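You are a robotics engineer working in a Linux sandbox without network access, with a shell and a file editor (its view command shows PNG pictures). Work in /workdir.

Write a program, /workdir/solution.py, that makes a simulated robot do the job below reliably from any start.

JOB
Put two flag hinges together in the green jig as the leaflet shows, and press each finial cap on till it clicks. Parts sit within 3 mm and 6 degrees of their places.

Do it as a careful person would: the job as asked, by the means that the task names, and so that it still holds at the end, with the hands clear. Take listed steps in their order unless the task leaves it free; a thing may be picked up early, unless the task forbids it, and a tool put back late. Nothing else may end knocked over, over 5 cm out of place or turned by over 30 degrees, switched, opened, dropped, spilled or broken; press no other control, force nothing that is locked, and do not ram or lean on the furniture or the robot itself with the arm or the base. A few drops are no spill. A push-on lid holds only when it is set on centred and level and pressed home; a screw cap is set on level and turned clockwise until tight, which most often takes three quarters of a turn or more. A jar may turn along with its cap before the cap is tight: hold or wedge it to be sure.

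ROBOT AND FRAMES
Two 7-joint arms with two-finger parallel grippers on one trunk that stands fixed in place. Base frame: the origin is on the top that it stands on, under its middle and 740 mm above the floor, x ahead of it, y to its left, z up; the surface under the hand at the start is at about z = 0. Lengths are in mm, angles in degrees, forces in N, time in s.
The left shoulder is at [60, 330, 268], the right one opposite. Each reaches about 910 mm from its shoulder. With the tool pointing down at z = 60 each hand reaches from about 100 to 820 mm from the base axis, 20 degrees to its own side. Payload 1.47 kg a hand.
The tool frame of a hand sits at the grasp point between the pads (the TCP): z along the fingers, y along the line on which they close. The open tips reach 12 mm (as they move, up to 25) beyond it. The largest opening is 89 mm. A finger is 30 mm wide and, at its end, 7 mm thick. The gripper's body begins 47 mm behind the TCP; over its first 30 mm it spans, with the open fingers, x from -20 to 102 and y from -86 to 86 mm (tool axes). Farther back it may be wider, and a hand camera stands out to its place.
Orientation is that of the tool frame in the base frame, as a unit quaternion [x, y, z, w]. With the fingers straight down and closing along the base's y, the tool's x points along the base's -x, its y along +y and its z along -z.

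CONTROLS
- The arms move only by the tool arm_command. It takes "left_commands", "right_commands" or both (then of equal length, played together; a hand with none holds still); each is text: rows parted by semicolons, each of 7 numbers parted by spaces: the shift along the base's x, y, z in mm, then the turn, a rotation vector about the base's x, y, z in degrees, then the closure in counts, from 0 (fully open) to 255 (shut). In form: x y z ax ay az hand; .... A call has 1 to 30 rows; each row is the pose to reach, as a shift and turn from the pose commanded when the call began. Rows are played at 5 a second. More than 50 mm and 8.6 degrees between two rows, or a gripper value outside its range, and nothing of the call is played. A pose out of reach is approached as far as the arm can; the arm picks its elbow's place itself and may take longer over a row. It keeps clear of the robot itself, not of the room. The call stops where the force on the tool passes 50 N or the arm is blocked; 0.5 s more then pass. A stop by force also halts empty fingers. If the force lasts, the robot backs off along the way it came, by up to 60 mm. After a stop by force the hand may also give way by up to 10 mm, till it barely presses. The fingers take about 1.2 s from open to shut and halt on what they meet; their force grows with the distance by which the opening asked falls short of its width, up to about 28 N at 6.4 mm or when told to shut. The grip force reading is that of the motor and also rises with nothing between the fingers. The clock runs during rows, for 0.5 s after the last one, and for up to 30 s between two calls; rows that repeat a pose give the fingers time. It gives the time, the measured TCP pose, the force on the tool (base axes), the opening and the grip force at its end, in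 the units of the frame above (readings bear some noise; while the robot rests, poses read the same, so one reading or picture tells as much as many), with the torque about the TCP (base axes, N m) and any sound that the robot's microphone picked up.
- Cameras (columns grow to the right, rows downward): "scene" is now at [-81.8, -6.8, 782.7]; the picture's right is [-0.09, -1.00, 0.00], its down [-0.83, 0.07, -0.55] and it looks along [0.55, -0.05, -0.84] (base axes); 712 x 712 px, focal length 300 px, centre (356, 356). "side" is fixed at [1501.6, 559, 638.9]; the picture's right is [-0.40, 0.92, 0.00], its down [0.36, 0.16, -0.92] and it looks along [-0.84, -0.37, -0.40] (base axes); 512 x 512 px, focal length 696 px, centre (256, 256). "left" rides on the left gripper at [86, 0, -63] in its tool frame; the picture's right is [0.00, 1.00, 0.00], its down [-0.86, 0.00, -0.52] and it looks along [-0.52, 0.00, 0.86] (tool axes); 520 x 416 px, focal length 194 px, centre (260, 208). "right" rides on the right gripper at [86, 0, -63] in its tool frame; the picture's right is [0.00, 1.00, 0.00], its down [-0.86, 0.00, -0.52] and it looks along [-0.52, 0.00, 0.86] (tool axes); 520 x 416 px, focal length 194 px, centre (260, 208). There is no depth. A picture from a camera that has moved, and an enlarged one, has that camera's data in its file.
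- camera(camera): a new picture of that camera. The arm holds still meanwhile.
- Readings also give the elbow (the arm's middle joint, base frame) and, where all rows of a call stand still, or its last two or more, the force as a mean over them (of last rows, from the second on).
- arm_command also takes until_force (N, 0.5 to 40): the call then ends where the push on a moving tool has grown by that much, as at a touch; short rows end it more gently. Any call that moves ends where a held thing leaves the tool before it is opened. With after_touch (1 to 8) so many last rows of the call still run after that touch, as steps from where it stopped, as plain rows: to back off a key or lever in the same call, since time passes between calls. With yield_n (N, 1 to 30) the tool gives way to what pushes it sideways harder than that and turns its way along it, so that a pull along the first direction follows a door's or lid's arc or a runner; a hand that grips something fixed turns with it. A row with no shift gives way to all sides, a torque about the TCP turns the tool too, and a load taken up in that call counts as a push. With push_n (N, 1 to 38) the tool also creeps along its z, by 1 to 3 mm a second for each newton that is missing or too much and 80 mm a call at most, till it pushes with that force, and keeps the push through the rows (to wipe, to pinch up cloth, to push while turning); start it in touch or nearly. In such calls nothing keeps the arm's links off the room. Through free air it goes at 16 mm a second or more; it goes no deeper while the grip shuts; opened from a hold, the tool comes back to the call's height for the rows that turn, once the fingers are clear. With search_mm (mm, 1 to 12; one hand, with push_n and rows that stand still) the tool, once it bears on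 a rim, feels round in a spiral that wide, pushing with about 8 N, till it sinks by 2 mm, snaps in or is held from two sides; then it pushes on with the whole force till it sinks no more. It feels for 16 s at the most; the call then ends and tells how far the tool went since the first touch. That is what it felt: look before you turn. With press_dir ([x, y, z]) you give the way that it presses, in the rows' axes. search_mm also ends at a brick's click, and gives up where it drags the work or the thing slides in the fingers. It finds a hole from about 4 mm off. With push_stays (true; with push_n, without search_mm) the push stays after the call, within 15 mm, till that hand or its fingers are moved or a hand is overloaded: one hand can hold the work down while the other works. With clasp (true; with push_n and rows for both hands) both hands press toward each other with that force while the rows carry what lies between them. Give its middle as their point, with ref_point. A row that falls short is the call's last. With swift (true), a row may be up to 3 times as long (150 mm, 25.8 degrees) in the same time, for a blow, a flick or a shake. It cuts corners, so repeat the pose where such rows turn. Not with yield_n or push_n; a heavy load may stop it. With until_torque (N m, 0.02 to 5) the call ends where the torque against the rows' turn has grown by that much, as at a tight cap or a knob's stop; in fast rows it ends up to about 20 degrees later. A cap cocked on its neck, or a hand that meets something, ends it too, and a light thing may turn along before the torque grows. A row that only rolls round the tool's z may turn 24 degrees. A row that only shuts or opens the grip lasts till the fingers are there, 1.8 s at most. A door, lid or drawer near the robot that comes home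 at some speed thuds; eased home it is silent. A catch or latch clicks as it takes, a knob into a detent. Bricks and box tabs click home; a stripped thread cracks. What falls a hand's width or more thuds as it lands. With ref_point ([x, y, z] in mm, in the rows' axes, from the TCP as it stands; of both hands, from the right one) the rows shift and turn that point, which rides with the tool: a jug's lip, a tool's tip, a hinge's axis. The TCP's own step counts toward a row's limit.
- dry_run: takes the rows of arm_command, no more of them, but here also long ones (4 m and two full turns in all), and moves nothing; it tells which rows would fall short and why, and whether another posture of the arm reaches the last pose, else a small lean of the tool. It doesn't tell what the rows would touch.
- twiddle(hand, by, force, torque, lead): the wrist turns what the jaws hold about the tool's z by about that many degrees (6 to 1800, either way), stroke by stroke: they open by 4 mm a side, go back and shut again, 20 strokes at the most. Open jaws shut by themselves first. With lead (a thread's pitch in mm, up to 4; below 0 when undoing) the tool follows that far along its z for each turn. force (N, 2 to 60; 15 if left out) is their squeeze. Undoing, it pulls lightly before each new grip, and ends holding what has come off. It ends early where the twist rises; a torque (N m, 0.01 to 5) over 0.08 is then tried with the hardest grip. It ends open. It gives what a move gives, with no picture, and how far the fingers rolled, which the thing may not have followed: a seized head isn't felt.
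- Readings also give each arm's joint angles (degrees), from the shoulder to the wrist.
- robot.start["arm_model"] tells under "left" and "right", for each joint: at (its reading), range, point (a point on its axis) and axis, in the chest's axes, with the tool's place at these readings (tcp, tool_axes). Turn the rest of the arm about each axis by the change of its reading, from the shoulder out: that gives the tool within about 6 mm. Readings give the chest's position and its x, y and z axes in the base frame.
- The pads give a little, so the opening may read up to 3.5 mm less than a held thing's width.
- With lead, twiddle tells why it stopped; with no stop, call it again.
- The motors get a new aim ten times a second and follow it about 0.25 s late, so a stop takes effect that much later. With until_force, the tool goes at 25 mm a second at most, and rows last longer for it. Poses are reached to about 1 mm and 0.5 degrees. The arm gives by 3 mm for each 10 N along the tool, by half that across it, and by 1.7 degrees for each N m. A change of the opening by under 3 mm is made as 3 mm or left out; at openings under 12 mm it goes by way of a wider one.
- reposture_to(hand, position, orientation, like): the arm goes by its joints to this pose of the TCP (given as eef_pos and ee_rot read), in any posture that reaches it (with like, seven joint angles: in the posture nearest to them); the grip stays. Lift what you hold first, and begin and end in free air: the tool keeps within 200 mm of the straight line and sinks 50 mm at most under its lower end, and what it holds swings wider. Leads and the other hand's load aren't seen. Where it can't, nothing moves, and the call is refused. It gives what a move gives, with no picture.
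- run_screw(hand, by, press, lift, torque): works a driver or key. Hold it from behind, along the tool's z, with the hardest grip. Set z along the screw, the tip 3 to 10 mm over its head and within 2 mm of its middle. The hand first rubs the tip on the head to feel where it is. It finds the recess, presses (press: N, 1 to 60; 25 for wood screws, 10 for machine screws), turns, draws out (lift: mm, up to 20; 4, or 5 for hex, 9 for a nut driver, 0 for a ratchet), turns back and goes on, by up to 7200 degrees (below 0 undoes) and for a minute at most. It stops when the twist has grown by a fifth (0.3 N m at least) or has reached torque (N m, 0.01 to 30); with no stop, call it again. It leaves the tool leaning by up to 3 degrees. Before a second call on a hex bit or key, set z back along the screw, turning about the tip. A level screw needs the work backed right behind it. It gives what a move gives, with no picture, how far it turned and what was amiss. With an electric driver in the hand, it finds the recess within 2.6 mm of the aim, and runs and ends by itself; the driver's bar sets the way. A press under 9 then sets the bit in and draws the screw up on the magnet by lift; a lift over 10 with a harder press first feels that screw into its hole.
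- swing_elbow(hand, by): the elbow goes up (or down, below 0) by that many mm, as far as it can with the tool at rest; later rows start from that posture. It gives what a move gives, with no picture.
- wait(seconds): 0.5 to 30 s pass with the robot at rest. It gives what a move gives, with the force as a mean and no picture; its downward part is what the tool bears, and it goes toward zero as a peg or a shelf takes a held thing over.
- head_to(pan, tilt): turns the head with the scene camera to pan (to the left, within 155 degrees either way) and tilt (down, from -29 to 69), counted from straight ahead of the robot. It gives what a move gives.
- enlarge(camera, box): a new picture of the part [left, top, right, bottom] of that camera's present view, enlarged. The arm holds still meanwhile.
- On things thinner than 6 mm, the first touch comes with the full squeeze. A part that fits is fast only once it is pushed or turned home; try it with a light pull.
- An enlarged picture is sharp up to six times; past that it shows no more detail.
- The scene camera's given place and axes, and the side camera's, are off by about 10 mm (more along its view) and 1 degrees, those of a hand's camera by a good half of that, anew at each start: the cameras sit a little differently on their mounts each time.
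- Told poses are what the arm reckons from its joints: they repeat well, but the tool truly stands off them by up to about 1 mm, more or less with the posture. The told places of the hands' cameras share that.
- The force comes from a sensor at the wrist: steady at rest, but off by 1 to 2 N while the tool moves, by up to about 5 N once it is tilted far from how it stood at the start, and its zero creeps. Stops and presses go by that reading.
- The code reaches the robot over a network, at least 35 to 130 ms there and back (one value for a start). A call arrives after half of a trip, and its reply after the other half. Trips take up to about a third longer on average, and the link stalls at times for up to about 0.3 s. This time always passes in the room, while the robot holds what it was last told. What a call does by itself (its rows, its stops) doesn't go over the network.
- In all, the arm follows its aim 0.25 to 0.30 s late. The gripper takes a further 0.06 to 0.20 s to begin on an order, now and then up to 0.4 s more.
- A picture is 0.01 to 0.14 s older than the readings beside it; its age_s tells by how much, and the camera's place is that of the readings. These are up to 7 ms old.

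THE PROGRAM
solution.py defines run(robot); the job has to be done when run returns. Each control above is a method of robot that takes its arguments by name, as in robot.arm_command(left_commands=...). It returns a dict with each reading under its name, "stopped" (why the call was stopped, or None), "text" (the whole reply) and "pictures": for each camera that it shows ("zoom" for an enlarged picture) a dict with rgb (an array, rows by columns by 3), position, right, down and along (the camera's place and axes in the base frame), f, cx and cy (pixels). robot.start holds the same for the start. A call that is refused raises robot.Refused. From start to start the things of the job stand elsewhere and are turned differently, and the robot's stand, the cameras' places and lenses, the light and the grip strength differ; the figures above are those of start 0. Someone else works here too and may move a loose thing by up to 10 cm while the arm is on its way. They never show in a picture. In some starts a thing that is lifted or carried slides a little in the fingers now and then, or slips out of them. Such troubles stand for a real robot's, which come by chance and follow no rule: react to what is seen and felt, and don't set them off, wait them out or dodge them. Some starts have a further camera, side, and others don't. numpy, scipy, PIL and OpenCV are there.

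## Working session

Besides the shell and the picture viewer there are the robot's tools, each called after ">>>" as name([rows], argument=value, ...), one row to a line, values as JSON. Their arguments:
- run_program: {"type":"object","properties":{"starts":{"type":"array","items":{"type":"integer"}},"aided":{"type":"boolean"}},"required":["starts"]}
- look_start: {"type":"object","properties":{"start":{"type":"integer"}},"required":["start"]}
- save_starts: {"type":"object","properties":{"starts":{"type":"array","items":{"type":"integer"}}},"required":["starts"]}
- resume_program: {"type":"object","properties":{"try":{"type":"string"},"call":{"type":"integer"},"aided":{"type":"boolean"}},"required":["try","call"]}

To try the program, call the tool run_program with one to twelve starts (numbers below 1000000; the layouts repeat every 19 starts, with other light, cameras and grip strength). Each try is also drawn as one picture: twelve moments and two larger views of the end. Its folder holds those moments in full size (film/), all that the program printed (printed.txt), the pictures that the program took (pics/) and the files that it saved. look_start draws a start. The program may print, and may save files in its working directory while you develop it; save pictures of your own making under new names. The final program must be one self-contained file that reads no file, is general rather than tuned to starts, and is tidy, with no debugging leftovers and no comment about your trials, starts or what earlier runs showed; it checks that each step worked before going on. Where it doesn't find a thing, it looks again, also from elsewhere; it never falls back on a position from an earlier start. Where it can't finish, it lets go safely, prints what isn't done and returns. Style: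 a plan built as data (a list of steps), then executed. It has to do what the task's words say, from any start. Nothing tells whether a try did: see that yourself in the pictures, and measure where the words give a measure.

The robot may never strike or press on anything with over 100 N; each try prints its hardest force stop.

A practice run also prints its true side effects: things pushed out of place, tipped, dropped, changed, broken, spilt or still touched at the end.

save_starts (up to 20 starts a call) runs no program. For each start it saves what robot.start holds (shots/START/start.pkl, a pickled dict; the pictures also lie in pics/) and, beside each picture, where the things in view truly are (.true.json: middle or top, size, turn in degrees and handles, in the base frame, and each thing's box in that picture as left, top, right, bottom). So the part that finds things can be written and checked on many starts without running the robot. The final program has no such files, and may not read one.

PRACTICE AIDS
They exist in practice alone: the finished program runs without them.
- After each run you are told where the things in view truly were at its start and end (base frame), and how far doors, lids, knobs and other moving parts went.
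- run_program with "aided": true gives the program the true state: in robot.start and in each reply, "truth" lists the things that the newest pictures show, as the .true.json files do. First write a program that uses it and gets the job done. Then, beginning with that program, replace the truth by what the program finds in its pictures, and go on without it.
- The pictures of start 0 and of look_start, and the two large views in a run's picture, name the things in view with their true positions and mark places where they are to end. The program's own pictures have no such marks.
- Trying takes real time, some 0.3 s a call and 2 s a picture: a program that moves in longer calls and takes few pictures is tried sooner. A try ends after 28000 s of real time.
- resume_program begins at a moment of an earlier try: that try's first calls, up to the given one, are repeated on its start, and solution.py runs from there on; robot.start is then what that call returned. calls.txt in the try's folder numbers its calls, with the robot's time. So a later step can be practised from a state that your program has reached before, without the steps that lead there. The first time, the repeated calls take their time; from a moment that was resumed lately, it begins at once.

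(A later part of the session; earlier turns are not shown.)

```bash
cd /workdir; cat src/p4_finding.py
```

```text
# ---------------------------------------------------------------- finding things in pictures

PART_SEEN, FIXTURE_SEEN = 3.2, 0.25     # the scores from which things count as seen
PART_SUSPECTED = 1.8                    # the score from which a place is worth a closer look
LEANING = 0.8                           # the share of its score that is left to a part that does not lie flat


def level_poses(places):
    """Poses on the table for rows of x, y and heading."""
    poses = np.tile(np.eye(4), (len(places), 1, 1))
    poses[:, :2, 3] = places[:, :2]
    poses[:, :3, :3] = Rotation.from_rotvec(places[:, 2:] * Z, degrees=True).as_matrix()
    return poses


def contrast(views, kind, places, inset):
    """How well a fixture's tint ends just where its face would end, for rows of x, y and heading."""
    face = kind.shape.solids[0]
    rim = [((s, side, 1), side * Y) for side in (-1, 1) for s in (-0.8, -0.4, 0, 0.4, 0.8)]
    rim += [((side, s, 1), side * X) for side in (-1, 1) for s in (-0.6, 0, 0.6)]
    pairs = carry(face.at, [[face.half * point + way * inset * out for point, out in rim] for way in (-1, 1)])
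    poses = level_poses(places)
    inner, outer = pairs[:, None] @ poses[:, :3, :3].transpose(0, 2, 1) + poses[:, None, :3, 3]
    steps = np.array([view.sample(view.tinted(kind.tint), inner) - view.sample(view.tinted(kind.tint), outer)
                      for view in views])
    count = np.isfinite(steps).sum(0)
    steps = np.nansum(np.clip(steps, -0.5, 1), 0) / np.maximum(count, 1)
    return steps.sum(1) / np.maximum((count > 0).sum(1), 0.7 * len(rim))


def drawings(views, places):
    """The share of the leaflet's nine panels that would show some green, for rows of x, y and heading."""
    panels = grid((-135, 0, 135), (-110, -25, 60), (1,))[:, None] + grid((-36, -12, 12, 36), (-18, 0, 18), (0,))
    poses = level_poses(places) @ LEAFLET.shape.solids[0].at
    points = panels @ poses[:, None, :3, :3].transpose(0, 1, 3, 2) + poses[:, None, None, :3, 3]
    green, seen = False, False
    for view in views:
        tint = view.sample(view.tinted(GREEN) - np.nanmedian(view.tinted(GREEN)), points)
        light = view.sample(view.tinted(LIGHT) - np.nanmedian(view.tinted(LIGHT)), points)
        green = green | ((tint > 0.25).any(-1) & (light > 0.7).any(-1))
        seen = seen | np.isfinite(tint).all(-1)
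    return green.sum(1) / np.maximum((seen | green).sum(1), 6)


def locate(views, kind, middle, reach):
    """The likeliest places of a fixture within reach of a point, the best first."""
    def scores(places, insets):
        outline = np.mean([contrast(views, kind, places, inset) for inset in insets], 0)
        return 0.6 * outline + 0.4 * drawings(views, places) if kind is LEAFLET else outline

    ticks = np.arange(-reach, reach + 1, 28)
    places = grid(ticks, ticks, np.arange(0, 360 if kind is LEAFLET else 180, 12))
    places = places[np.hypot(places[:, 0], places[:, 1]) <= reach] + [*middle[:2], 0]
    places = places[np.argsort(-contrast(views, kind, places, 22))[:2000]]
    places = places[np.argsort(-scores(places, (22,)))]
    found = []
    while len(places) and len(found) < 10:
        best = places[0]
        places = places[(np.abs(places - best) > [45, 45, 20]).any(1)]
        for step, inset in ((8, 14), (4, 7), (1.5, 4)):
            near = best + grid(*[np.arange(-4, 5) * step] * 3) * [1, 1, 0.3]
            near_scores = contrast(views, kind, near, inset)
            best = near[near_scores > near_scores.max() - 0.01].mean(0)
        found.append(Thing(kind, level_poses(best[None])[0], scores(best[None], (6, 12, 20))[0]))
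    return sorted(found, key=lambda thing: -thing.score)


def over_origin(kind, at):
    """The pose in this attitude with the part's middle over the origin and its lowest point on the table."""
    part = Thing(kind, at)
    return pose(-part.middle * [1, 1, 0] - part.lowest * Z) @ at


@lru_cache(maxsize=None)
def attitudes(kind):
    """The ways in which a part may stand, lie or lean on a top, each at all headings, over the origin."""
    groups = []
    for at in (*kind.rests, *(turn(Y, lean) for lean in kind.leans)):
        at = over_origin(kind, at)
        count = 1 if kind.round and at[2, 2] > 0.99 else int(1.25 * kind.shape.radius)
        groups.append([turn(Z, 360 * i / count) @ at for i in range(count)])
    return groups


def has_its_colour(view, part):
    """A washer is brass, a cap black, and the rest steel."""
    covered = view.silhouette([part])
    width = 2 * int(8 * view.scale(part.middle)) + 1
    around = cv2.dilate(covered, np.ones((width, width))) - covered
    inside, outside = (np.log(view.rgb[(mask > 0) & view.free] + 8.0) for mask in (covered, around))
    if not len(inside) or not len(outside):
        return False
    brass = np.percentile(inside[:, 1] - inside[:, 2], 55) > 0.45
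    light = np.percentile(inside.mean(1), 60 if part.kind is CAP else 92) - np.median(outside.mean(1))
    return brass == (part.kind is WASHER) and (light < 0.05 if part.kind is CAP else light > -0.1)


def fits_in(part, others):
    """Whether a part can be where it seems to be: on something, and not in it."""
    points = carry(part.at, part.shape.skin(4))
    room = clearance(points, others, 6)
    sunk = 0.15 if part.kind is not PIN else 0.35 if part.at[2, 2] > 0.9 else 0.03
    return room.min() < 5 and (room < -2).mean() < sunk


def is_borne(part, others):
    """Whether a part's weight comes down among the points on which it lies."""
    points = carry(part.at, part.shape.skin(4))
    feet = points[(clearance(points, others, 3) < 2) & (points[:, 2] < part.lowest + 2), :2].astype(np.float32)
    weight = (0.4 * part.at[:3, 3] + 0.6 * part.middle)[:2]
    return len(feet) > 0 and cv2.pointPolygonTest(cv2.convexHull(feet), tuple(weight), True) > -3


class Strays:
    """The edges in a view that the known things do not account for."""

    def __init__(self, view, things):
        self.view = view
        self.scale = view.scale(view.on_level(view.size / 2, 15))
        lines = np.zeros(view.size[::-1], np.uint8)
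        for thing in things:
            for pixel in view.outline(thing, view.screens(thing, things))[1].round().astype(int):
                cv2.circle(lines, tuple(pixel), int(0.5 * thing.shape.spacing * self.scale + 1), 1, -1)
        self.known = lines | view.silhouette([thing for thing in things if thing.kind not in TOPS]) | ~view.free
        sharp = cv2.GaussianBlur(view.tones, (0, 0), 0.6) - 0.7 * cv2.GaussianBlur(view.tones, (0, 0), 6)
        dx, dy = (cv2.Scharr(sharp, -1, *way, scale=0.04) for way in ((1, 0), (0, 1)))
        self.products = [product.mean(-1) for product in (dx * dx, dx * dy, dy * dy)]
        least = 10 * max(3.0, 2.2 * view.grain)
        edges = cv2.Canny(np.int16(10 * dx), np.int16(10 * dy), least, 1.4 * least, L2gradient=True)
        self.edges = (edges > 0) & (cv2.dilate(self.known, np.ones((2 * int(self.scale + 0.5) + 1,) * 2)) == 0)

    def crowds(self):
        """Points on the bench round which such edges run both ways, the clearest first."""
        weights = self.edges * self.scale / (self.products[0] + self.products[2] + 1e-6)
        xx, xy, yy = (cv2.GaussianBlur(weights * product, (0, 0), 8 * self.scale) for product in self.products)
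        crowd = xx + yy - np.hypot(xx - yy, 2 * xy)
        peaks = (crowd > 0.018) & (crowd == cv2.dilate(crowd, np.ones((int(30 * self.scale),) * 2)))
        return self.view.on_level(np.argwhere(peaks)[np.argsort(-crowd[peaks]), ::-1], 15)

    def length_round(self, point):
        """The length of such edges within 25 mm of a point."""
        pixels = np.argwhere(self.edges)[:, ::-1]
        return (np.linalg.norm(pixels - self.view.project(point), axis=1) < 25 * self.scale).sum() / self.scale

    def merit(self, part, others):
        """The length of the edges that a part would account for, less that of its edges that are lacking."""
        met, shown = self.view.support(part, others, self.known)
        covered = cv2.dilate(self.view.silhouette([part]), np.ones((5, 5))) > 0
        return 0.5 * met - 0.8 * (shown - met) + 0.8 * self.edges[covered].sum() / self.scale


def in_plain_view(views, thing, others, share=0.7):
    points = carry(thing.at, thing.shape.skin(4 * thing.shape.spacing))
    points = points[points[:, 2] >= np.median(points[:, 2])]
    return all(view.sees(points, view.screens(thing, others)).mean() > share for view in views)


def up_at_rest(part):
    """The direction that would point up if a part lay in the nearest attitude of rest."""
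    ups = [part.at[:3, :3] @ (rest[2, :3] * [1, flip, flip])
           for rest, flip in itertools.product(part.kind.rests, (1, -1)[:1 + part.kind.reversible])]
    return max(ups, key=lambda up: up[2])


def squared_up(part, slack):
    """A part's pose, set exactly into an attitude of rest if it is within some degrees of one."""
    at = part.at @ turn(X, 180) if part.kind.reversible and part.at[2, 2] < 0 else part.at
    if part.kind.round:
        at = frame(at[:3, 3], at[:3, 2], -Z + 1e-3 * X)
    up = up_at_rest(part.placed(at))
    if angle_between(up, Z) < slack:
        return pose(part.middle) @ turn(np.cross(up, Z), angle_between(up, Z)) @ pose(-part.middle) @ at
    return at


def is_leaning(part):
    return angle_between(up_at_rest(part.placed(squared_up(part, 0))), Z) > 3


class Bench:
    """What is known of the things on the table."""

    def __init__(self):
        self.things = []
        self.mounted = {}       # seat -> the part that sits there
        self.suspects = []      # what looked somewhat like a part

    def all(self, *kinds):
        return [thing for thing in self.things if thing.kind in kinds]

    def loose(self, *kinds):
        return [part for part in self.all(*kinds) if part not in self.mounted.values()]

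    def besides(self, thing):
        return [other for other in self.things if other is not thing]

    def missing(self, kinds):
        return [kind for kind in kinds if len(self.all(kind)) < kind.count]

    @property
    def jig(self):
        return self.all(JIG)[0]

    def depth_on_pin(self, part):
        """How far down a pin in the jig a part is; 0 if it is on none."""
        for pin in self.mounted.values():
            if pin.kind is PIN and np.linalg.norm((part.at - pin.at)[:2, 3]) < 9:
                return max(PIN_TIP - part.lowest, 0)
        return 0

    def is_hemmed_in(self, part):
        """Whether something that stands higher than a part's underside is close beside it."""
        points = carry(part.at, part.shape.skin(8))[:, None] + grid((-12, 0, 12), (-12, 0, 12), (3,))
        return clearance(points, self.besides(part), 1).min() < 0

    def on_jig(self):
        """The loose parts that lie on the jig, or reach over it."""
        def reach(part):
            return -self.jig.clearance(carry(part.at, part.shape.skin(8)) * [1, 1, 0] + JIG_TOP / 2 * Z).min()

        return [part for part in self.loose(*PARTS) if reach(part) > 7 and not self.depth_on_pin(part)]

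    @contextmanager
    def supposing(self, without=(), also=()):
        """For a while, the bench as it would be without some things and with some others."""
        things = self.things
        self.things = [thing for thing in things if thing not in without] + list(also)
        try:
            yield
        finally:
            self.things = things

    def find_fixture(self, views, kind, middle, reach):
        """The fixture of this kind that the views bear out best, apart from those that are known; or None."""
        found = []
        for guess in locate(views, kind, middle, reach):
            fit(views, {guess: ON_TOP}, self.things, blurs=(6, 5, 4, 3, 2, 1.5, 1))
            foot = carry(guess.at, guess.shape.skin(20)) * [1, 1, 0] + Z
            guess.score = agreement(views, guess, self.things) * np.clip(guess.score / 0.5, 0, 1)
            if guess.score > FIXTURE_SEEN and (clearance(foot, self.all(*FIXTURES), 1) < 0).mean() < 0.03:
                found.append(guess)
        return max(found, key=lambda guess: guess.score, default=None)

    def identify(self, views, board):
        """Tells from its pegs and holes which board this is, and which way round."""
        guesses = [Thing(kind, board.at @ turn(Z, spin)) for kind in BOARDS for spin in (0, 180)]
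        with self.supposing(without=[board]):
            for guess in guesses:
                fit(views, {guess: ON_TOP}, self.things, blurs=(6, 4, 3, 2, 1.5, 1))
                guess.score = agreement(views, guess, self.things)
        best = max(guesses, key=lambda guess: guess.score)
        board.kind, board.at = best.kind, best.at

    def falls(self, part, way):
        """How far a part has to go along a downward way to meet the table, and each top that lies in its way."""
        points = carry(part.at, part.shape.skin(4))
        yield -points[:, 2].min() / way[2]
        for top in self.all(*TOPS):
            plate = top.shape.solids[0]
            depths = (2 * plate.half[2] - points[:, 2]) / way[2]
            over = plate.clearance(carry(inverse(top.at), points + depths[:, None] * way - 2 * Z)) < -1.5
            if over.any():
                yield depths[over].min()

    def settle(self, part, way, on, back):
        """Moves a part by up to so many mm on along a downward way, or back, to rest on the table or a top."""
        part.at = pose(way * min((fall for fall in self.falls(part, way) if -back < fall < on), default=0)) @ part.at

    def laid(self, pin):
        """A fallen pin as it lies across the table and the tops under it."""
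        over = pose(pin.middle + 60 * Z) @ turn(Z, heading(pin.at[:, 2]))
        pins = [pin.placed(over @ turn(Y, tilt)) for tilt in 92.3 + np.arange(-24, 25)]
        pins = [one.placed(shift(z=-min(self.falls(one, -Z))) @ one.at) for one in pins]
        return min(pins, key=lambda one: carry(one.at, -9 * Z)[2])

    def guesses(self, strays, point, kind):
        """Poses round a point in which a part would roughly match the stray edges of one view."""
        view = strays.view
        edge_map = EdgeMap(view, point, 2.2 * kind.shape.radius + 20, strays.known)
        for group in attitudes(kind):
            parts = [Thing(kind, at) for at in group]
            place = view.on_level(view.project(point), parts[0].middle[2]) * [1, 1, 0]
            matches = [edge_map.slide(part.placed(pose(place) @ part.at), 0.9 * kind.shape.radius) for part in parts]
            peaks = [match for i, match in enumerate(matches)
                     if match.score >= max(0.2, matches[i - 1].score, matches[(i + 1) % len(matches)].score)]
            for match in sorted(peaks, key=lambda peak: -peak.score)[:2]:
                sight = unit(match.middle - view.eye)
                resting = [match.placed(pose(fall * sight) @ match.at) for fall in self.falls(match, sight)]
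                yield from (guess for guess in resting if fits_in(guess, self.all(*TOPS)))

    def best_of(self, evidence, candidates):
        """Fits the candidates to the views; gives the one that accounts best for their stray edges, or None."""
        if not candidates:
            return None
        views = [strays.view for strays in evidence]
        near = [thing for thing in self.things if thing.clearance(candidates[0].middle[None])[0] < 200]
        coarse = [view.shrunk(view.scale(candidates[0].middle) / 1.2) for view in views]
        for part in candidates:
            fit(coarse, {part: RESTING}, near, blurs=(2.5, 1.6, 1))
        candidates = [part for part in candidates if any(has_its_colour(view, part) for view in coarse)]
        candidates = sorted(candidates, key=lambda part: -agreement(coarse, part, near))[:8]

        def weigh(part, freedom):
            fit(views, {part: freedom}, near, blurs=(3, 2, 1.5, 1, 0.8, 0.8))
            part.score = np.mean([strays.merit(part, near) for strays in evidence]) / part.shape.radius
            return part.score

        found = []
        for part in sorted(candidates, key=lambda part: -weigh(part, FREE))[:3]:
            flat = part.placed(squared_up(part, 25))
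            self.settle(flat, unit(part.middle - np.mean([view.eye for view in views], 0)), 30, 10)
            fallen = part.kind is PIN and part.at[2, 2] < 0.5
            flat = self.laid(part) if fallen else flat
            weigh(flat, ON_TOP)
            part.at, part.score = squared_up(part, 0), LEANING * part.score
            self.settle(part, -Z, 4, 4)
            may_be_flat = bool(fallen or not is_leaning(flat) and is_borne(flat, near))
            found += [flat] * may_be_flat + [part] * bool(not may_be_flat or part.offset_from(flat) > 3)
        return max((part for part in found if part.score > PART_SUSPECTED and fits_in(part, near)),
                   key=lambda part: part.score, default=None)

    def check_fixtures(self, views):
        for leaflet in self.all(LEAFLET):
            fit(views, {leaflet: (2, 2, 1e-4, 1e-4, 1e-4, 0.1)}, self.things)
        for board in self.all(*BOARDS):
            if in_plain_view(views, board, (), 0.6):
                fit(views, {board: ON_TOP}, self.things)
                if agreement(views, board, self.things) < FIXTURE_SEEN:
                    self.things.remove(board)

    def check_nests(self, views):
        """Sees which holes and pegs hold a part; gives those parts."""
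        nested = []
        for top, kind in itertools.product(self.all(*TOPS), PARTS):
            for nest in NESTS.get((top.kind, kind), ()):
                part = Thing(kind, top.at @ pose(nest))
                known = [other for other in self.all(kind) if distance(other.at, part.at) < 6]
                others = [thing for thing in self.things if thing not in known]
                if in_plain_view(views, part, others, 0.6) and not set(known) & {*self.mounted.values()}:
                    fit(views, {part: NESTED if kind is PIN else SLIDING}, others)
                    there = agreement(views, part, others) > 0.5 and any(has_its_colour(view, part) for view in views)
                    known = [part.placed(squared_up(part, 10))] * bool(there)
                    self.things = others + known
                nested += known
        return nested

    def check_part(self, views, part, afresh):
        """Measures a part again, if asked afresh with no regard to how it seemed to lie; forgets it if it is gone."""
        self.things.remove(part)
        evidence = [Strays(view, self.things) for view in views]
        guesses = self.guesses(evidence[0], part.middle, part.kind) if afresh else ()
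        found = self.best_of(evidence, [part.placed(part.at), *guesses])
        if found and found.score > PART_SEEN:
            part.at, part.score = found.at, found.score
            self.things.append(part)

    def discover(self, views):
        """Adds the parts that account for stray edges."""
        evidence = [Strays(view, self.things) for view in views]
        for first, point in [(i, point) for i, strays in enumerate(evidence) for point in strays.crowds()[:12]]:
            if min(strays.length_round(point) for strays in evidence) > 25:
                kinds = dict.fromkeys([LEAF, RING, CAP, *self.missing(PARTS)])
                guesses = [guess for kind in kinds for guess in self.guesses(evidence[first], point, kind)]
                part = self.best_of(evidence, guesses)
                if part and part.score > PART_SEEN and in_plain_view(views, part, self.things, 0.6):
                    self.things.append(part)
                    evidence = [Strays(view, self.things) for view in views]
                elif part:
                    self.suspects.append(part)

    def update(self, views, doubted=None):
        """Brings what is known of one place up to date with views of it from different sides."""
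        self.check_fixtures(views)
        nested = self.check_nests(views)
        for part in self.loose(*PARTS):
            if part not in nested and in_plain_view(views, part, self.things, 0.4 if part is doubted else 0.85):
                self.check_part(views, part, part is doubted)
        self.discover(views)
```

```bash
cd /workdir; cat src/p7_looking.py
```

```text
# ---------------------------------------------------------------- looking round

TILE = 180.0            # the radius of one picture when the bench is searched


class Lookout:
    """Takes the cameras round the bench and keeps what is known of it up to date."""

    def __init__(self, mover):
        self.mover, self.rig, self.bench = mover, mover.rig, mover.bench
        self.examined = set()

    def calibrate(self, arm):
        """Learns from its fingers how a hand's camera sits."""
        for roll in (arm.joints[6], 0, 80, -80):
            self.mover.roll(arm, roll)
            views, fingers = [], []
            for gap in (22, WIDEST):
                arm.set_gap(gap)
                for at in finger_frames(arm.gap):
                    views.append(arm.in_hand(arm.view(carry(arm.at @ at, (0, 3, -20)), 36), []))
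                    fingers.append(obstacle(FINGER, at))
            if fit_mount(views, fingers) > 0.7:
                return
            arm.mount.error = np.eye(4)
        raise Trouble(f"the {arm.side} camera does not make out its fingers")

    def all_round(self, arm):
        """Views to all sides from where a hand is."""
        views = []
        for roll in np.copysign(125, arm.joints[6]) * np.array([1, 0, -1]):
            self.mover.roll(arm, roll)
            views.append(arm.view())
        return views

    def note_fixtures(self, views):
        """Adds the fixtures that are not known yet and show in these views; gives the new boards."""
        if self.bench.missing([JIG]):
            jig = self.bench.find_fixture(views, JIG, 250 * X, 650)
            if not jig:
                return []
            self.bench.things.append(jig)
        known = self.bench.all(*BOARDS)
        for kind in self.bench.missing([LEAFLET]) + [PIN_BOARD] * (len(BOARDS) - len(known)):
            self.bench.things += filter(None, [self.bench.find_fixture(views, kind, self.bench.jig.middle, 560)])
        return [board for board in self.bench.all(*BOARDS) if board not in known]

    def find_fixtures(self, views):
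        """Finds the fixtures in these views, or else from elsewhere; gives the new boards."""
        boards = self.note_fixtures(views) if views else []
        for point in ((400, 0, 0), (350, 350, 0), (350, -350, 0), (650, 200, 0), (650, -200, 0)):
            if len(self.bench.all(*FIXTURES)) < len(FIXTURES):
                with suppress(Trouble):
                    views = views[-5:] + [self.mover.face(np.array(point), 560).view()]
                    boards += self.note_fixtures(views)
        return boards

    def views_of(self, point, away, radius, count=2, arms=()):
        """Views of a place from different sides, by one hand."""
        views = []
        for _ in range(count):
            arms = [self.mover.face(point, away, [view.eye for view in views], arms)]
            views.append(arms[0].view(point, radius))
        return views

    def true_up(self, arm):
        """Learns from the jig just where a hand's camera points."""
        jig = self.bench.jig
        views = self.views_of(jig.middle, 420, 160, 3, [arm])
        trial, before = jig.placed(jig.at), arm.mount.error
        fit(views, {trial: ON_TOP_NEARLY}, self.bench.all(LEAFLET), {arm.mount: SWIVEL},
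            blurs=(8, 6, 5, 4, 3, 3, 2, 2, 1.5, 1.5, 1, 1))
        if agreement(views, trial, self.bench.all(LEAFLET)) < 0.45:
            arm.mount.error = before
        else:
            jig.at = level_poses(np.array([[*trial.at[:2, 3], heading(trial.at[:, 0])]]))[0]

    def inspect(self, board):
        views = self.views_of(board.middle, 420, 160)
        self.bench.identify(views, board)
        self.bench.update(views)

    def get_bearings(self):
        """Finds the fixtures before an arm swings, and sets up both cameras."""
        for arm in self.rig.arms:
            self.mover.rise(arm)
        for arm in self.rig.arms:
            self.calibrate(arm)
        boards = self.find_fixtures([view for arm in self.rig.arms for view in self.all_round(arm)])
        if self.bench.missing([JIG]):
            raise Trouble("the green jig is not to be seen")
        for arm in sorted(self.rig.arms, key=lambda arm: -np.linalg.norm(arm.chain.shoulder - self.bench.jig.middle)):
            with suppress(Trouble):
                self.true_up(arm)
        for board in boards:
            with suppress(Trouble):
                self.inspect(board)

    def overlooks(self, arm, point):
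        """Whether a hand's camera has a good view of the bench round a point."""
        whole = arm.whole_view()
        around = point + grid((-110, 0, 110), (-110, 0, 110), (0,))
        return angle_between(whole.eye - point, Z) < 36 and whole.sees(around, self.bench.all(LEAFLET)).all()

    def comb(self, stations, kinds, away):
        """Looks at each station from two sides till no part of these kinds is missing."""
        pending = [(station, []) for station in stations]
        while pending and self.lacks(kinds):
            first, earlier = pending[0]
            try:
                arm = self.mover.face(first, away, [view.eye for view in earlier])
            except Trouble:
                pending.pop(0)
                continue
            eye = arm.whole_view().eye
            for station, views in pending[:8]:
                fresh = all(angle_between(view.eye - station, eye - station) > 15 for view in views)
                if self.bench.missing(kinds) and (station is first or fresh and self.overlooks(arm, station)):
                    views.append(arm.view(station, TILE))
                    if len(views) == 2:
                        self.bench.update(views)
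            pending = [entry for entry in pending if len(entry[1]) < 2]

    def take_stock(self, kinds, middle):
        """Makes sure of where the parts of these kinds are; searches outward from a point for missing ones."""
        if len(self.bench.all(*BOARDS)) < len(BOARDS):
            for board in self.find_fixtures([]):
                self.inspect(board)
        jig = self.bench.jig
        for centre, counts, away in ((middle, (5, 3), 470), (jig.middle, (6, 4), 380), (jig.middle, (7, 5), 470)):
            ticks = (205 * (np.arange(count) - (count - 1) / 2) for count in counts)
            stations = centre * [1, 1, 0] + grid(*ticks, (10,)) @ jig.at[:3, :3].T
            self.comb(sorted(stations, key=lambda station: np.linalg.norm(station - middle)), kinds, away)
            self.follow_up(kinds)

    def follow_up(self, kinds):
        """Takes a close look at what looked most like the parts that are missing."""
        suspects = sorted(self.bench.suspects, key=lambda part: -part.score - (part.kind in self.bench.missing(kinds)))
        done = []
        for suspect in suspects:
            new = all(np.linalg.norm(suspect.middle - part.middle) > 20 for part in done + self.bench.all(*PARTS))
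            if new and len(done) < 4 and self.lacks(kinds):
                self.examine(suspect)
                done.append(suspect)
        self.bench.suspects = []

    def examine(self, part):
        """Takes a close look at a part and at what is round it."""
        self.examined.add(part)
        with suppress(Trouble):
            self.bench.update(self.views_of(part.middle, 290, 125), part)
        log("examined", desc(part), part in self.bench.things)

    def lacks(self, kinds):
        """Whether a part of these kinds is missing, once those that were not made out well have had a close look."""
        for _ in range(12):
            doubtful = [part for part in self.bench.loose(*PARTS) if part not in self.examined
                        and (0 < part.score < 2 * PART_SEEN or part.kind is CAP or part.at[2, 2] < 0.999)]
            if doubtful and not self.bench.missing(kinds):
                self.examine(max(doubtful, key=lambda part: part.shape.radius))
        return bool(self.bench.missing(kinds))
```

```bash
cd /workdir; cat src/p8_planning.py
```

```text
# ---------------------------------------------------------------- choosing grips and routes

MOST_TILT = 62.0        # of the tool from straight down
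STAND_OFF = 100.0       # how far back along the tool a hand begins and ends its work on a part
ENTRY = 12.0            # how far over its goal a part begins to go straight down
SIGHTING = 45.0         # how far back from there the hand looks at the goal
AWKWARD = 10.0          # the cost of a stance from which it is worth looking further
SPINS = np.array([turn(Z, angle) for angle in range(0, 360, 15)])


@dataclass(eq=False)
class Pinch:
    """Two opposite sides of a part that the pads can bear on, in a frame whose y axis joins them."""
    at: np.ndarray
    width: float
    sides: tuple            # for each pad, the points (x, z) that it should cover
    least: float            # the share of them that gives a hold
    cost: float = 0.0
    walls: tuple = ()       # planes (normal, height) in the part's frame that the fingers must stay over
    skim: float = 1.0       # how far the fingers stay over what the part lies on
    sure: bool = True       # it holds the part truly enough for a seat


@dataclass(eq=False)
class Grip:
    at: np.ndarray          # the tool in the part's frame
    pinch: Pinch
    opening: float
    cost: float = 0.0
    skims: bool = False     # the fingertips have to feel for the top under the part


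@dataclass
class Stance:
    at: np.ndarray
    joints: np.ndarray
    cost: float


@dataclass
class Goal:
    """Where a part is to go: any of some poses, which differ by a turn about the vertical."""
    poses: np.ndarray
    floor: float            # the fingers stay over this height
    depth: float = 0.0      # how far the part slides down a pin or into a socket

    def nearest(self, at):
        return self.poses[np.argmax(self.poses[:, :3, :3].reshape(-1, 9) @ at[:3, :3].ravel())]


@dataclass
class Transfer:
    arm: Arm
    part: Thing
    grip: Grip
    pick: Stance
    put: Stance
    goal: Goal
    cost: float

    @property
    def end(self):
        return self.put.at @ inverse(self.grip.at)


def cheapest(transfers):
    return min(filter(None, transfers), key=lambda transfer: transfer.cost, default=None)


def across(width, z0, z1, least, **more):
    return Pinch(np.eye(4), width, (grid((0,), np.linspace(z0, z1, 12)),) * 2, least, **more)


def end_to_end(slope, z0=-12, z1=12, least=0.03):
    """From a leaf's barrel to the end of its flag, at a slope that keeps the finger at the flag the lower one."""
    drop, length = 56 * np.sin(np.radians(slope)), np.arange(z0, z1 + 1)
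    sides = grid((0,), length), grid(drop + np.array([-1, 0, 1]), length)
    return Pinch(turn(Z, slope - 90) @ shift(y=23.4), 64.8, sides, least, 6.0, skim=0.2, sure=False)


def by_flag(middle, cost):
    return Pinch(np.eye(4), 3, (grid(middle + np.arange(-10, 11, 4), np.arange(5, 20, 3)),) * 2, 0.3, cost, ((X, 12),))


def by_barrel(angle):
    """Across the top of a leaf's barrel, turned by some degrees so that a finger comes into the angle of the flag."""
    at = turn(Z, angle)
    return Pinch(at, 18, (grid((0,), np.arange(10, 20)),) * 2, 0.6, 8.0, ((-at[:3, 0], -6),), sure=False)


def by_ends(kind, points, cost):
    return Pinch(turn(X, 90), kind.height, (points,) * 2, 0.6, cost, sure=False)


def rim_to_ball(angle):
    """From the rim of a lying cap to its ball, at some degrees to its axis."""
    at = turn(X, 90 + angle)
    rim, ball = carry(inverse(at), [(0, np.copysign(8.85, angle), -14), 6.5 * Z + 7 * at[:3, 1]])
    sides = tuple(grid((-2, 2), z + np.array([-2, 2])) for z in (rim[2], ball[2]))
    return Pinch(at @ shift(y=(rim + ball)[1] / 2), round(ball[1] - rim[1], 1), sides, 0.6, 6.0, sure=False)


PINCHES = {PIN: [across(10, 16, 50, 0.25), across(10, 10, 22, 0.35, cost=4, skim=0.2)],
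           LEAF: [by_flag(32, 0), by_flag(54, 3), across(18, 12, 19, 0.6, cost=4), *map(end_to_end, (-5, 0, 5)),
                  end_to_end(0, 9, 19, 0.6), *map(by_barrel, (-35, 35)), by_ends(LEAF, grid((-7, 7, 14), (-2, 2)), 2),
                  *(by_ends(LEAF, grid((-4, 4), (rim,)), 6) for rim in (-7.3, 7.3))],
           RING: [across(22, -3.5, 3.5, 0.4)],
           WASHER: [across(22, -2, 2, 0.3, skim=0.2)],
           CAP: [across(18, -13.5, -0.5, 0.35), by_ends(CAP, grid((-2, 2), (-2, 2)), 4),
                 across(15, 4, 10, 0.75, cost=5, walls=((Z, 1.5),), sure=False), *map(rim_to_ball, (-45, -25, 25, 45))]}


@lru_cache(maxsize=None)
def holds_of(pinch, side, lean):
    """The tool's pose over a pinch, the shifts of it that give a hold, and what each costs, the best first."""
    offsets = grid(np.arange(-16, 16.1), np.arange(-18, 6.1, 0.25))
    centre, axes = np.concatenate(pinch.sides).mean(0), turn(Z, side) @ turn(Y, lean)
    covered = []
    for points in pinch.sides:
        x, z = (((points - centre) @ axes[:3:2, :3:2]) + offsets[:, None]).transpose(2, 0, 1)
        covered.append(np.clip(np.minimum(15 - np.abs(x), -1.42 - z) / 1.5, 0, 1).mean(1))
    hold = np.minimum(*covered)
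    offsets, hold = offsets[hold >= pinch.least], hold[hold >= pinch.least]
    costs = pinch.cost + 3 * pinch.least / hold + (offsets[:, 0] / 14) ** 2 + np.abs(offsets[:, 1] + 6) / 100
    shifts = np.column_stack([-offsets[:, 0], 0 * hold, -offsets[:, 1] - finger_reach(pinch.width)])
    return pinch.at @ shift(centre[0], 0, centre[1]) @ axes, shifts[np.argsort(costs)], np.sort(costs)


def grips_of(pinch, ends, asides):
    """The grips by a pinch that keep the fingers over the floor (normal, height) at both ends of a transfer.

    They hold the part at various depths, and at least as far from the middle of the pads as the asides tell.
    """
    if max(abs(pinch.at[:3, 1] @ normal) for normal, _ in ends) > 0.45:
        return
    tips = np.concatenate([carry(at, solid.corners) for at in finger_frames(pinch.width) for solid in FINGER.solids])
    for side, lean in itertools.product((0, 180), np.arange(0, 360, 7.5)):
        along = (pinch.at @ turn(Z, side) @ turn(Y, lean))[:3, 2]
        tilts = np.array([angle_between(-along, normal) for normal, _ in ends])
        if tilts.max() > MOST_TILT:
            continue
        tool, shifts, costs = holds_of(pinch, side, lean)
        room = [(carry(tool, tips) @ normal).min() + shifts @ (normal @ tool[:3, :3]) - height
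                for normal, height in (*ends, *pinch.walls)]
        allowed = [(room[0] >= pinch.skim + rise) & (np.min(room[1:], 0) >= 0) & (shifts[:, 0] * aside >= aside ** 2)
                   for rise, aside in itertools.product((-4, 0, 2.5, 5, 9, 12, 16), asides)]
        for best, (spare, cost) in itertools.product({np.argmax(ok) for ok in allowed if ok.any()}, ((11, 0), (5, 3))):
            cost += costs[best] + (tilts / 15 + (tilts / 30) ** 2).sum()
            yield Grip(tool @ pose(shifts[best]), pinch, max(pinch.width + spare, 12), cost, 0 < room[0][best] < 0.9)


def backed(at, by):
    return at @ shift(z=-by)


def lifted(at, by):
    return shift(z=by) @ at


def way_out(at, depth):
    """From where a part is gripped, so deep on a pin, to where the hand is free to swing."""
    free = lifted(at, depth + 20)
    return [free, backed(free, STAND_OFF - 20)]


def way_in(at, depth):
    """The poses from which a hand looks at the goal, and from which it goes straight down."""
    entry = lifted(at, depth + ENTRY)
    return [backed(entry, SIGHTING), entry]


def either_way_up(kind, at):
    return [at, at @ turn(X, 180)][:1 + kind.reversible]


def put_down_as(part):
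    """The attitudes in which to put a part down; a small one at last also tipped, so that it settles by itself."""
    kind, up = part.kind, part.at[2, :3]
    rests = kind.rests[1:2] if kind in (PIN, CAP) else kind.rests if kind is LEAF else kind.rests[:1]
    rests = [at for rest in rests for at in either_way_up(kind, rest)]
    tipped = [at @ turn(np.cross(up, at[2, :3]), 30) for at in rests if angle_between(up, at[2, :3]) > 25]
    return [over_origin(kind, at) for at in rests + tipped * (kind in (RING, WASHER, CAP))]


def settled(part):
    """A part as it comes to rest when it is let go on the table."""
    flat = part.placed(squared_up(part, 35))
    return flat.placed(lifted(flat.at, -flat.lowest))


@lru_cache(maxsize=64)
def closing_cloud(width, opening):
    return Cloud(hand_points(width)[0], *hand_points(opening))


class Planner:
    """Works out which arm takes a part, how, and by way of which stops."""

    def __init__(self, mover):
        self.mover, self.rig, self.bench = mover, mover.rig, mover.bench
        self.failures = []      # the tool's poses at which gripping or putting down did not work

    def stance(self, arm, part, grip, poses, carrying):
        """The best of these tool poses at which to grip or let go; carrying gives the way of the full hand from it."""
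        cloud = closing_cloud(grip.pinch.width, grip.opening)
        with self.bench.supposing(without=[part]):
            poses = poses[self.mover.hand_room(arm, cloud, poses, 1) > -0.6]
            if not len(poses):
                return None
            near, wide = (self.mover.hand_room(arm, cloud, lifted(poses, by), by) for by in (3, 10))
            failed = sum((np.abs(poses - failure)[:, :3] < [0.2, 0.2, 0.2, 8]).all((1, 2)) for failure in self.failures)
            crowded = np.interp(cloud.room(poses, KEPT_FREE, 0), (-40, -4, -1), (80, 10, 0))
            costs = 2 * (3 - near) + 0.15 * (10 - wide) + 8 * failed ** 2 + crowded
            load = Cloud((carry(inverse(grip.at), part.shape.skin(8)), 0.0))
            for at, joints, cost in itertools.islice(self.mover.postures(arm, poses[near > 0.8], costs[near > 0.8]), 5):
                stops = [at, *carrying(at)]
                full = [between(a, b, 12) for a, b in zip(stops, stops[1:])]
                sweep = [*full[0], *full[1], *between(at, backed(at, STAND_OFF), 12)]
                if (self.mover.hand_room(arm, cloud, sweep, 1).min() > 0.5
                        and self.mover.hand_room(arm, load, full[1], 3).min() > 2
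                        and self.mover.follow(arm, sweep, joints) is not None):
                    return Stance(at, joints, cost)
        return None

    def putting(self, arm, part, grip, goal):
        return self.stance(arm, part, grip, goal.poses @ grip.at, lambda at: way_in(at, goal.depth)[::-1])

    def pressing(self, cap):
        """The arm and the stance that put the shut fingertips on a cap's ball, as upright as can be."""
        for tilt in (0, 8, -8, 16, -16, 24):
            grip = Grip(backed(shift(z=CAP.height / 2) @ turn(Y, 180 + tilt), finger_reach(0)), across(0, 0, 0, 0), 0)
            stances = [(arm, self.putting(arm, cap, grip, Goal(cap.at @ SPINS, 0))) for arm in self.rig.arms]
            if any(stance for _, stance in stances):
                return min(stances, key=lambda entry: entry[1].cost if entry[1] else np.inf)
        raise Trouble("no hand can get on top of the cap")

    def picks(self, part, goal):
        """The grips that suit both a part's attitude and the goal's, the best first, and their stances."""
        up, goal_up, depth = part.at[2, :3], goal.poses[0, 2, :3], self.bench.depth_on_pin(part)
        ends = (up, part.lowest - part.at[2, 3]), (goal_up, goal.floor - goal.poses[0, 2, 3])
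        spins = SPINS if part.kind.round and abs(up[2]) > 0.99 else SPINS[:1]
        asides = (0, -8, 8, -12, 12) if len(spins) == 1 and self.bench.is_hemmed_in(part) else (0,)
        grips = [grip for pinch in PINCHES[part.kind] if pinch.sure or not goal.depth
                 for grip in grips_of(pinch, ends, asides) if len(spins) == 1 or grip.at[1, 1] > 0]

        @lru_cache(maxsize=None)
        def pick(grip, arm):
            return self.stance(arm, part, grip, part.at @ spins @ grip.at, lambda at: way_out(at, depth))

        return sorted(grips, key=lambda grip: grip.cost), pick

    def arms_for(self, *points):
        return [arm for arm in self.rig.arms
                if all(np.linalg.norm(point - arm.chain.shoulder) < 930 for point in points)]

    def transfer(self, part, goal, picks):
        """The best way to take a part to a goal in one grip, or None."""
        best, (grips, pick_of) = None, picks
        for grip, arm in itertools.product(grips, self.arms_for(part.middle, goal.poses[0, :3, 3])):
            if best and grip.cost > min(best.cost - 2, max(best.grip.cost + 6, best.cost - 10)):
                break
            pick = pick_of(grip, arm)
            put = pick and self.putting(arm, part, grip, goal)
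            if put:
                hidden = part.kind is LEAF and goal.depth > 0 and inverse(grip.at)[0, 3] < -12
                cost = grip.cost + pick.cost + put.cost + 6 * hidden + (arm not in self.mover.working)
                if not best or cost < best.cost:
                    best = Transfer(arm, part, grip, pick, put, goal, cost)
        return best

    def free_spots(self, part):
        """Places on the table with room to put a part down and take it again, the best first."""
        spots = carry(self.bench.jig.at, grid(np.arange(-420, 421, 30), np.arange(-270, 271, 30), (0,)))
        others = [*self.bench.besides(part), *TRUNK]
        feet = np.concatenate([carry(thing.at, thing.shape.skin(20)) for thing in others])
        table = cv2.convexHull(feet[feet[:, 2] < 3, :2].astype(np.float32))
        beyond = np.array([-cv2.pointPolygonTest(table, tuple(spot[:2]), True) for spot in spots])
        room = np.min([thing.clearance(spots + z * Z) for thing in others for z in (8, 90)], 0)
        reach = np.abs([np.linalg.norm((spots - arm.chain.shoulder)[:, :2], axis=1) - 450 for arm in self.rig.arms])
        way = sum(np.linalg.norm(spots - thing.middle, axis=1) for thing in (part, self.bench.jig))
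        costs = (np.maximum(130 - room, 0) / 15 + np.maximum(beyond, 0) / 12 + reach.min(0) / 100
                 + np.minimum(reach.max(0), 300) / 150 + way / 300)
        spots = spots[np.argsort(costs)][room[np.argsort(costs)] > 55]
        for _ in range(6):
            if len(spots):
                yield spots[0]
                spots = spots[np.linalg.norm(spots - spots[0], axis=1) > 110]

    def stops(self, part):
        """Transfers that set a part down on free spots."""
        for rest in put_down_as(part):
            picks = self.picks(part, Goal(rest[None], 0.2))
            headings = [SPINS] if part.kind.round and abs(rest[2, 2]) > 0.99 else [SPINS[i::12] for i in (0, 6, 3, 9)]
            for spot, spins in itertools.product(self.free_spots(part), headings):
                transfer = self.transfer(part, Goal(pose(spot) @ spins @ rest, 0.2), picks)
                if transfer:
                    yield transfer

    def route(self, part, goal, hops):
        """The first of so many transfers that take a part to its goal, with the cost of them all; or None."""
        if hops == 1:
            goals = [replace(goal, poses=poses) for poses in either_way_up(part.kind, goal.poses)]
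            return cheapest(self.transfer(part, one, self.picks(part, one)) for one in goals)
        best, to_beat = None, np.inf
        for first in itertools.islice(self.stops(part), 12):
            moved = settled(part.placed(first.end))
            with self.bench.supposing(without=[part], also=[moved]):
                rest = first.cost < to_beat and self.route(moved, goal, hops - 1)
            if rest:
                best, to_beat = cheapest([best, replace(first, cost=first.cost + rest.cost)]), first.cost - 4
                if max(first.pick.cost, first.put.cost) < AWKWARD:
                    break
        return best
```

```bash
cd /workdir; cat src/p9_handling.py
```

```text
# ---------------------------------------------------------------- handling parts

TOUCH = 5.0             # N: the push at which a feeling move ends
FIRM = 40.0             # N: the hardest push on a cap
HOME = 3.5              # a part that is felt to land no higher than this over its goal is there

# Where to feel for a pin's tip, and for a socket: along the grip and across it.
TIP_PROBES = ((0, 3), (0, -3), (3, 0), (-3, 0), (0, 6), (0, -6))
SOCKET_PROBES = ((0.9, 0), (-0.9, 0), (0, 1.4), (0, -1.4), (0, 2.8), (0, -2.8), (0, 4.2), (0, -4.2), (0, 0))


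def has_entered(short, depth):
    """Whether a part that lands so far over its goal has found the way down to it."""
    return short < (max(depth - 5.5, HOME) if depth else ENTRY - 1)


def is_turned(planned, at):
    """Whether a pose is so far turned from the planned one that the wrist needs other room."""
    return np.linalg.norm(rotation_vector(planned, at)) > 3


def pivoted(load, pads, angle):
    return pose(pads) @ turn(Y, angle) @ pose(-pads) @ load.at


def held_part(view, load, pads, down):
    """How a part is seen to sit between the pads; it may have swung about them and slid down."""
    def merit(guess):
        along_sight = (guess.middle - load.middle) @ unit(load.middle - view.eye)
        return guess.score - 0.35 * np.tanh(guess.offset_from(load) / 12 + abs(along_sight) / 7)

    seen = max(fit_closely(view, load, ACROSS), fit_closely(view, load, IN_FINGERS), key=merit)
    if seen.score > 0.6 and seen.offset_from(load) < 1.8:
        return seen
    slips = [*grid((0, 4, 8), (0,), np.arange(-36, 37, 12)), *grid((4, 10, 15, 20), np.arange(-8, 9, 4), (0,))]
    guesses = [load.placed(pose(slide * down * [1, 0, 1] + aside * np.cross(Y, down)) @ pivoted(load, pads, angle))
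               for slide, aside, angle in slips if slide < 8 + load.kind.height / 3]
    return max(seen, *(fit_closely(view, guess, IN_FINGERS) for guess in guesses), key=merit)


def held_pin(view, pin, pads, felt):
    """The same for a pin. A shift across the pads looks like one along its axis, unless its reach has been felt."""
    way, freedom = (X, PIVOTING) if felt else (Z, DANGLING)
    guesses = [pin.placed(pivoted(pin, pads, angle) @ pose(slide * way))
               for slide, angle in grid(np.arange(-9, 7, 3), np.arange(-25, 26, 5))]
    return max((fit_closely(view, guess, freedom, axes=guess.at[:3, :3], pivot=pads) for guess in guesses),
               key=lambda seen: seen.score - np.interp(seen.offset_from(pin), (0, 4, 50), (0, 0.05, 0.15)))


class Hands:
    """Picks parts up, puts them down and presses on them."""

    def __init__(self, planner):
        self.planner, self.mover, self.bench = planner, planner.mover, planner.bench
        self.unseen = set()     # the parts that a hand on its way to them did not see

    def reach(self, arm, target, stance):
        """Swings to a pose near a stance, in a posture like its own."""
        joints = self.mover.follow(arm, [target], stance.joints)
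        if joints is None:
            raise Trouble("the pose is out of reach")
        self.mover.travel(arm, target, joints[0])

    def sight(self, arm, part):
        """Measures a part afresh from where the hand is; tells whether it is still there."""
        view = arm.view(part.middle, part.shape.radius + 12)
        steep = angle_between(view.eye - part.middle, Z) < 50 and not is_leaning(part)
        freedom = ACROSS if not steep else SLIDING if part.kind.round and abs(part.at[2, 2]) > 0.99 else ON_TOP
        seen = fit_closely(view, part, freedom, self.bench.besides(part))
        log("sight", seen.middle - part.middle, rotation_vector(part.at, seen.at), "%.2f" % seen.score)
        if seen.score < 0.35 or seen.offset_from(part) > 6:
            return False
        part.at = seen.at
        return True

    def approach(self, transfer):
        """Brings the open fingers round a part, with two looks at it on the way."""
        arm, part = transfer.arm, transfer.part
        tool = inverse(part.at) @ transfer.pick.at
        for back, step in ((40, 20), (5, 5)):
            if not self.sight(arm, part) and part not in self.unseen:
                self.unseen.add(part)
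                raise Trouble(f"the {part.kind.name} is not seen where it was")
            at = part.at @ tool
            if is_turned(transfer.pick.at, at) and self.mover.follow(arm, [at, backed(at, 40)], arm.joints) is None:
                raise Trouble(f"the arm has no room to take the {part.kind.name} as it lies")
            stopped = arm.line(backed(at, back), step, until_force=TOUCH)
            if stopped:
                break
        self.unseen.discard(part)
        if not stopped:
            arm.line(part.at @ tool, 1.5, until_force=TOUCH)
        log("at grip", six(inverse(part.at @ tool) @ arm.at))
        if distance(arm.at, part.at @ tool) > 3:
            raise Trouble(f"the fingers met something on their way to the {part.kind.name}")

    @staticmethod
    def skim(arm, grip):
        """Feels for the top under the open fingers, and takes the height at which they just graze it as they close."""
        planned = arm.aim
        growth = (finger_reach(grip.pinch.width) - finger_reach(grip.opening)) * -planned[2, 2]
        touched = arm.line(lifted(planned, -growth - 3.5), 0.8, until_force=3)
        log("skim", bool(touched), arm.at[2, 3] + growth - planned[2, 3], arm.reading("contact_force"))
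        arm.line(lifted(planned, arm.at[2, 3] + growth - 0.3 - planned[2, 3]) if touched else planned)

    def pick(self, transfer):
        arm, part, grip = transfer.arm, transfer.part, transfer.grip
        start = backed(transfer.pick.at, STAND_OFF)
        arm.set_gap(grip.opening)
        self.reach(arm, start, transfer.pick)
        try:
            self.approach(transfer)
            if grip.skims:
                self.skim(arm, grip)
            arm.set_gap(0)
            if not arm.spans(grip.pinch.width):
                arm.set_gap(grip.opening)
                raise Trouble(f"the fingers did not close on the {part.kind.name}")
        except Trouble:
            arm.line(start, 15)
            raise
        arm.load, arm.grip = part.placed(inverse(grip.at)), grip
        depth = self.bench.depth_on_pin(part)
        free, away = way_out(arm.aim, depth)[0], way_out(transfer.pick.at, depth)[1]
        self.bench.things.remove(part)
        if arm.play(between(arm.aim, free, 6) + between(free, away, 20)):
            arm.line(away, 15)
        self.check_hold(arm)

    @staticmethod
    def check_hold(arm):
        if not arm.holds():
            raise Trouble(f"the {arm.load.kind.name} has slipped out of the fingers")

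    def measure_load(self, arm, felt):
        """Sees how the part sits in the fingers; tells whether it has slid in them."""
        self.check_hold(arm)
        load, width = arm.load, arm.grip.pinch.width
        hand = [obstacle(gripper_shape(round(width))), *(obstacle(FINGER, at) for at in finger_frames(width))]
        view = arm.in_hand(arm.view(carry(arm.at, load.middle), 1.3 * load.shape.radius + 8), hand)
        pads = (finger_reach(width) - 7) * Z
        log_load(arm, load)
        seen = held_pin(view, load, pads, felt) if load.kind is PIN else held_part(view, load, pads, -arm.at[2, :3])
        log("SLID" if seen.offset_from(load) > 2.5 else "load", seen.middle - load.middle, rotation_vector(load.at, seen.at), "%.2f" % seen.score, "gap", arm.gap)
        if seen.score < 0.35:
            return False
        arm.load = seen
        return seen.offset_from(load) > 2.5 or is_turned(load.at, seen.at)

    def hover(self, arm, goal, stance, felt=False):
        """Brings the load before its goal; gives the stance that takes it there as it now sits in the fingers."""
        end = stance.at @ arm.load.at
        self.reach(arm, way_in(stance.at, goal.depth)[0], stance)
        if self.measure_load(arm, felt):
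            stance = self.planner.putting(arm, arm.load, replace(arm.grip, at=inverse(arm.load.at)), goal)
            if not stance:
                raise Trouble(f"the {arm.load.kind.name} has slid too far in the fingers")
            end = stance.at @ arm.load.at
            self.reach(arm, way_in(stance.at, goal.depth)[0], stance)
            self.measure_load(arm, felt)
        return stance, end

    def sound(self, arm, goal, stance):
        """Feels on the jig's top, beside the socket, how far a pin reaches down from the fingers."""
        start, beside = arm.aim, pose(21 * self.bench.jig.at[:3, 1] + goal.depth * Z)
        spot = beside @ self.tool_for(arm, goal.poses[0], stance.at)
        arm.line(lifted(spot, 25), 15)
        way = between(arm.aim, lifted(spot, 6), 5) + between(lifted(spot, 6), lifted(spot, -9), 1)
        if arm.play(way, until_force=TOUCH):
            log("SOUND" if abs(spot[2, 3] - arm.at[2, 3]) > 2.5 else "sound", arm.at[2, 3] - spot[2, 3])
            arm.load.at = arm.load.at @ shift(z=spot[2, 3] - arm.at[2, 3])
        arm.play(between(arm.aim, lifted(spot, 25), 10) + between(lifted(spot, 25), start, 15))

    @staticmethod
    def tool_for(arm, end, planned):
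        """The tool's pose that puts its load there; a round part keeps the planned heading of the hand."""
        load = arm.load
        if not load.kind.round or abs(load.at[1, 2]) > 0.7:
            return end @ inverse(load.at)
        held = frame(load.at[:3, 3], load.at[:3, 2], Y)
        return frame(end[:3, 3], end[:3, 2], planned[:3, 1]) @ inverse(held)

    @staticmethod
    def feel_down(arm, target, depth):
        """Feels down to a pose, slowly where the load enters and where it lands; tells how far over it that ended."""
        heights = [depth + ENTRY, depth + 3, max(depth - 4, 2.5), 2.5, -8]
        arm.play([at for top, end, step in zip(heights, heights[1:], (4, 1.2, 5, 1.0))
                  for at in between(lifted(target, top), lifted(target, end), step)], until_force=TOUCH)
        log("lowered %.1f of %.0f" % (arm.at[2, 3] - target[2, 3], depth))
        return arm.at[2, 3] - target[2, 3]

    @staticmethod
    def wriggle(arm, target):
        """Works a load that has landed early down to a pose; tells how far over it that ended."""
        if arm.at[2, 3] - target[2, 3] > HOME and arm.holds():
            arm.play([arm.aim], push_n=10, search_mm=4, press_dir=[0, 0, -1])
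            log("SEARCHED", arm.at[:3, 3] - target[:3, 3])
        return arm.at[2, 3] - target[2, 3]

    def lower(self, arm, target, depth):
        """Lowers the load to a pose, feeling round for the way where it lands early; tells how far over it it ends."""
        kind, level, entry = arm.load.kind, frame(0 * Z, Z, target[:3, 1]), lifted(target, depth + ENTRY)
        arm.line(entry, 5, until_force=TOUCH)
        self.check_hold(arm)
        if distance(arm.at, entry) > 4:
            raise Trouble(f"the {kind.name} is held up on its way")
        short = self.feel_down(arm, target, depth)
        if not depth:
            return short
        for probe in SOCKET_PROBES if kind is PIN else TIP_PROBES:
            if not has_entered(short, depth) and arm.holds():
                spot, free = pose(carry(level, (*probe, 0))) @ target, lifted(arm.aim, max(depth + ENTRY - short, 0))
                arm.play([*between(arm.aim, free, 4), lifted(spot, depth + ENTRY)])
                log("PROBE", probe)
                short = self.feel_down(arm, spot, depth)
        return self.wriggle(arm, target) if kind is PIN or has_entered(short, depth) else short

    @staticmethod
    def let_go(arm, stance):
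        arm.set_gap(arm.grip.opening)
        arm.load = None
        near = backed(arm.aim, 24)
        arm.play(between(arm.aim, near, 8) + between(near, backed(stance.at, STAND_OFF), 20))

    def put(self, arm, goal, stance, aim=None):
        """Takes the load to its goal and lets go of it; aim tells by sight how far off the goal is. Gives the part."""
        kind = arm.load.kind
        for last in (False, False, True):
            stance, end = self.hover(arm, goal, stance)
            if kind is PIN and goal.depth:
                self.sound(arm, goal, stance)
                stance, end = self.hover(arm, goal, stance, felt=True)
            end = goal.nearest(end)
            end = pose(aim()) @ end if aim else end
            target = self.tool_for(arm, end, stance.at)
            short = self.lower(arm, target, goal.depth)
            wedged = kind is LEAF and goal.depth and short > HOME and not last
            if has_entered(short, goal.depth) and not wedged or not arm.holds():
                self.let_go(arm, stance)
                return Thing(kind, lifted(end, short * (short > HOME) * bool(goal.depth)))
            arm.line(way_in(target, goal.depth)[1], 6)
            arm.line(way_in(stance.at, goal.depth)[0], 15)
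        raise Trouble(f"the {kind.name} does not come to rest where it should")

    def put_by(self, arm, goal, stance):
        """Puts the load down on the table."""
        part = settled(self.put(arm, goal, stance))
        self.bench.things.append(part)
        return part

    def set_down(self, arm):
        """Puts the load down wherever it can, as it would rest or else as it is held."""
        held = arm.load.placed(arm.at @ arm.load.at)
        as_held = over_origin(held.kind, held.at)
        rests = [at for rest in held.kind.rests for at in either_way_up(held.kind, rest)]
        for rest, height, spot in itertools.product([*rests, as_held], (0, 4, 10), self.planner.free_spots(held)):
            goal, grip = Goal(pose(spot + height * Z) @ SPINS @ rest, 0), replace(arm.grip, at=inverse(arm.load.at))
            if angle_between((rest @ grip.at)[:3, 2], -Z) < MOST_TILT:
                stance = self.planner.putting(arm, held, grip, goal)
                if stance:
                    return self.put_by(arm, goal, stance)
        raise Trouble(f"there is no room to put the {held.kind.name} down")

    @staticmethod
    def bear_down(arm):
        """Pushes harder step by step till a click is heard, and holds the fingertips on their spot as the arm gives."""
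        tip, clicks, first = finger_reach(0) * Z, arm.rig.clicks, arm.aim
        spot, idle = carry(arm.at, tip), arm.reading("contact_force")[2]
        for _ in range(26):
            drift, give = carry(arm.at, tip) - spot, carry(arm.aim, tip) - carry(arm.at, tip)
            deeper = np.clip((FIRM + idle - arm.reading("contact_force")[2]) / 3, 0, 2)
            sideways = (deeper * give / max(-give[2], 5) - 0.8 * drift) * [1, 1, 0]
            log("bear", drift, arm.reading("contact_force"), arm.rig.clicks)
            if arm.rig.clicks > clicks or np.linalg.norm(drift[:2]) > 4 or arm.bear_on(sideways - deeper * Z):
                break
        arm.line(first, 6)

    def press(self, cap):
        """Presses on a cap with the shut fingertips; tells whether they felt it."""
        arm, stance = self.planner.pressing(cap)
        self.planner.failures.append(stance.at)
        start, entry = way_in(stance.at, 0)
        arm.set_gap(0)
        self.reach(arm, start, stance)
        arm.line(entry, 15)
        felt = arm.line(lifted(stance.at, -6), 1.2, until_force=3)
        log("touch", arm.at[:3, 3] - stance.at[:3, 3], "tilt %.0f" % angle_between(stance.at[:3, 2], -Z))
        if felt:
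            self.bear_down(arm)
        arm.play(between(arm.aim, entry, 6) + between(entry, start, 15))
        return bool(felt)
```

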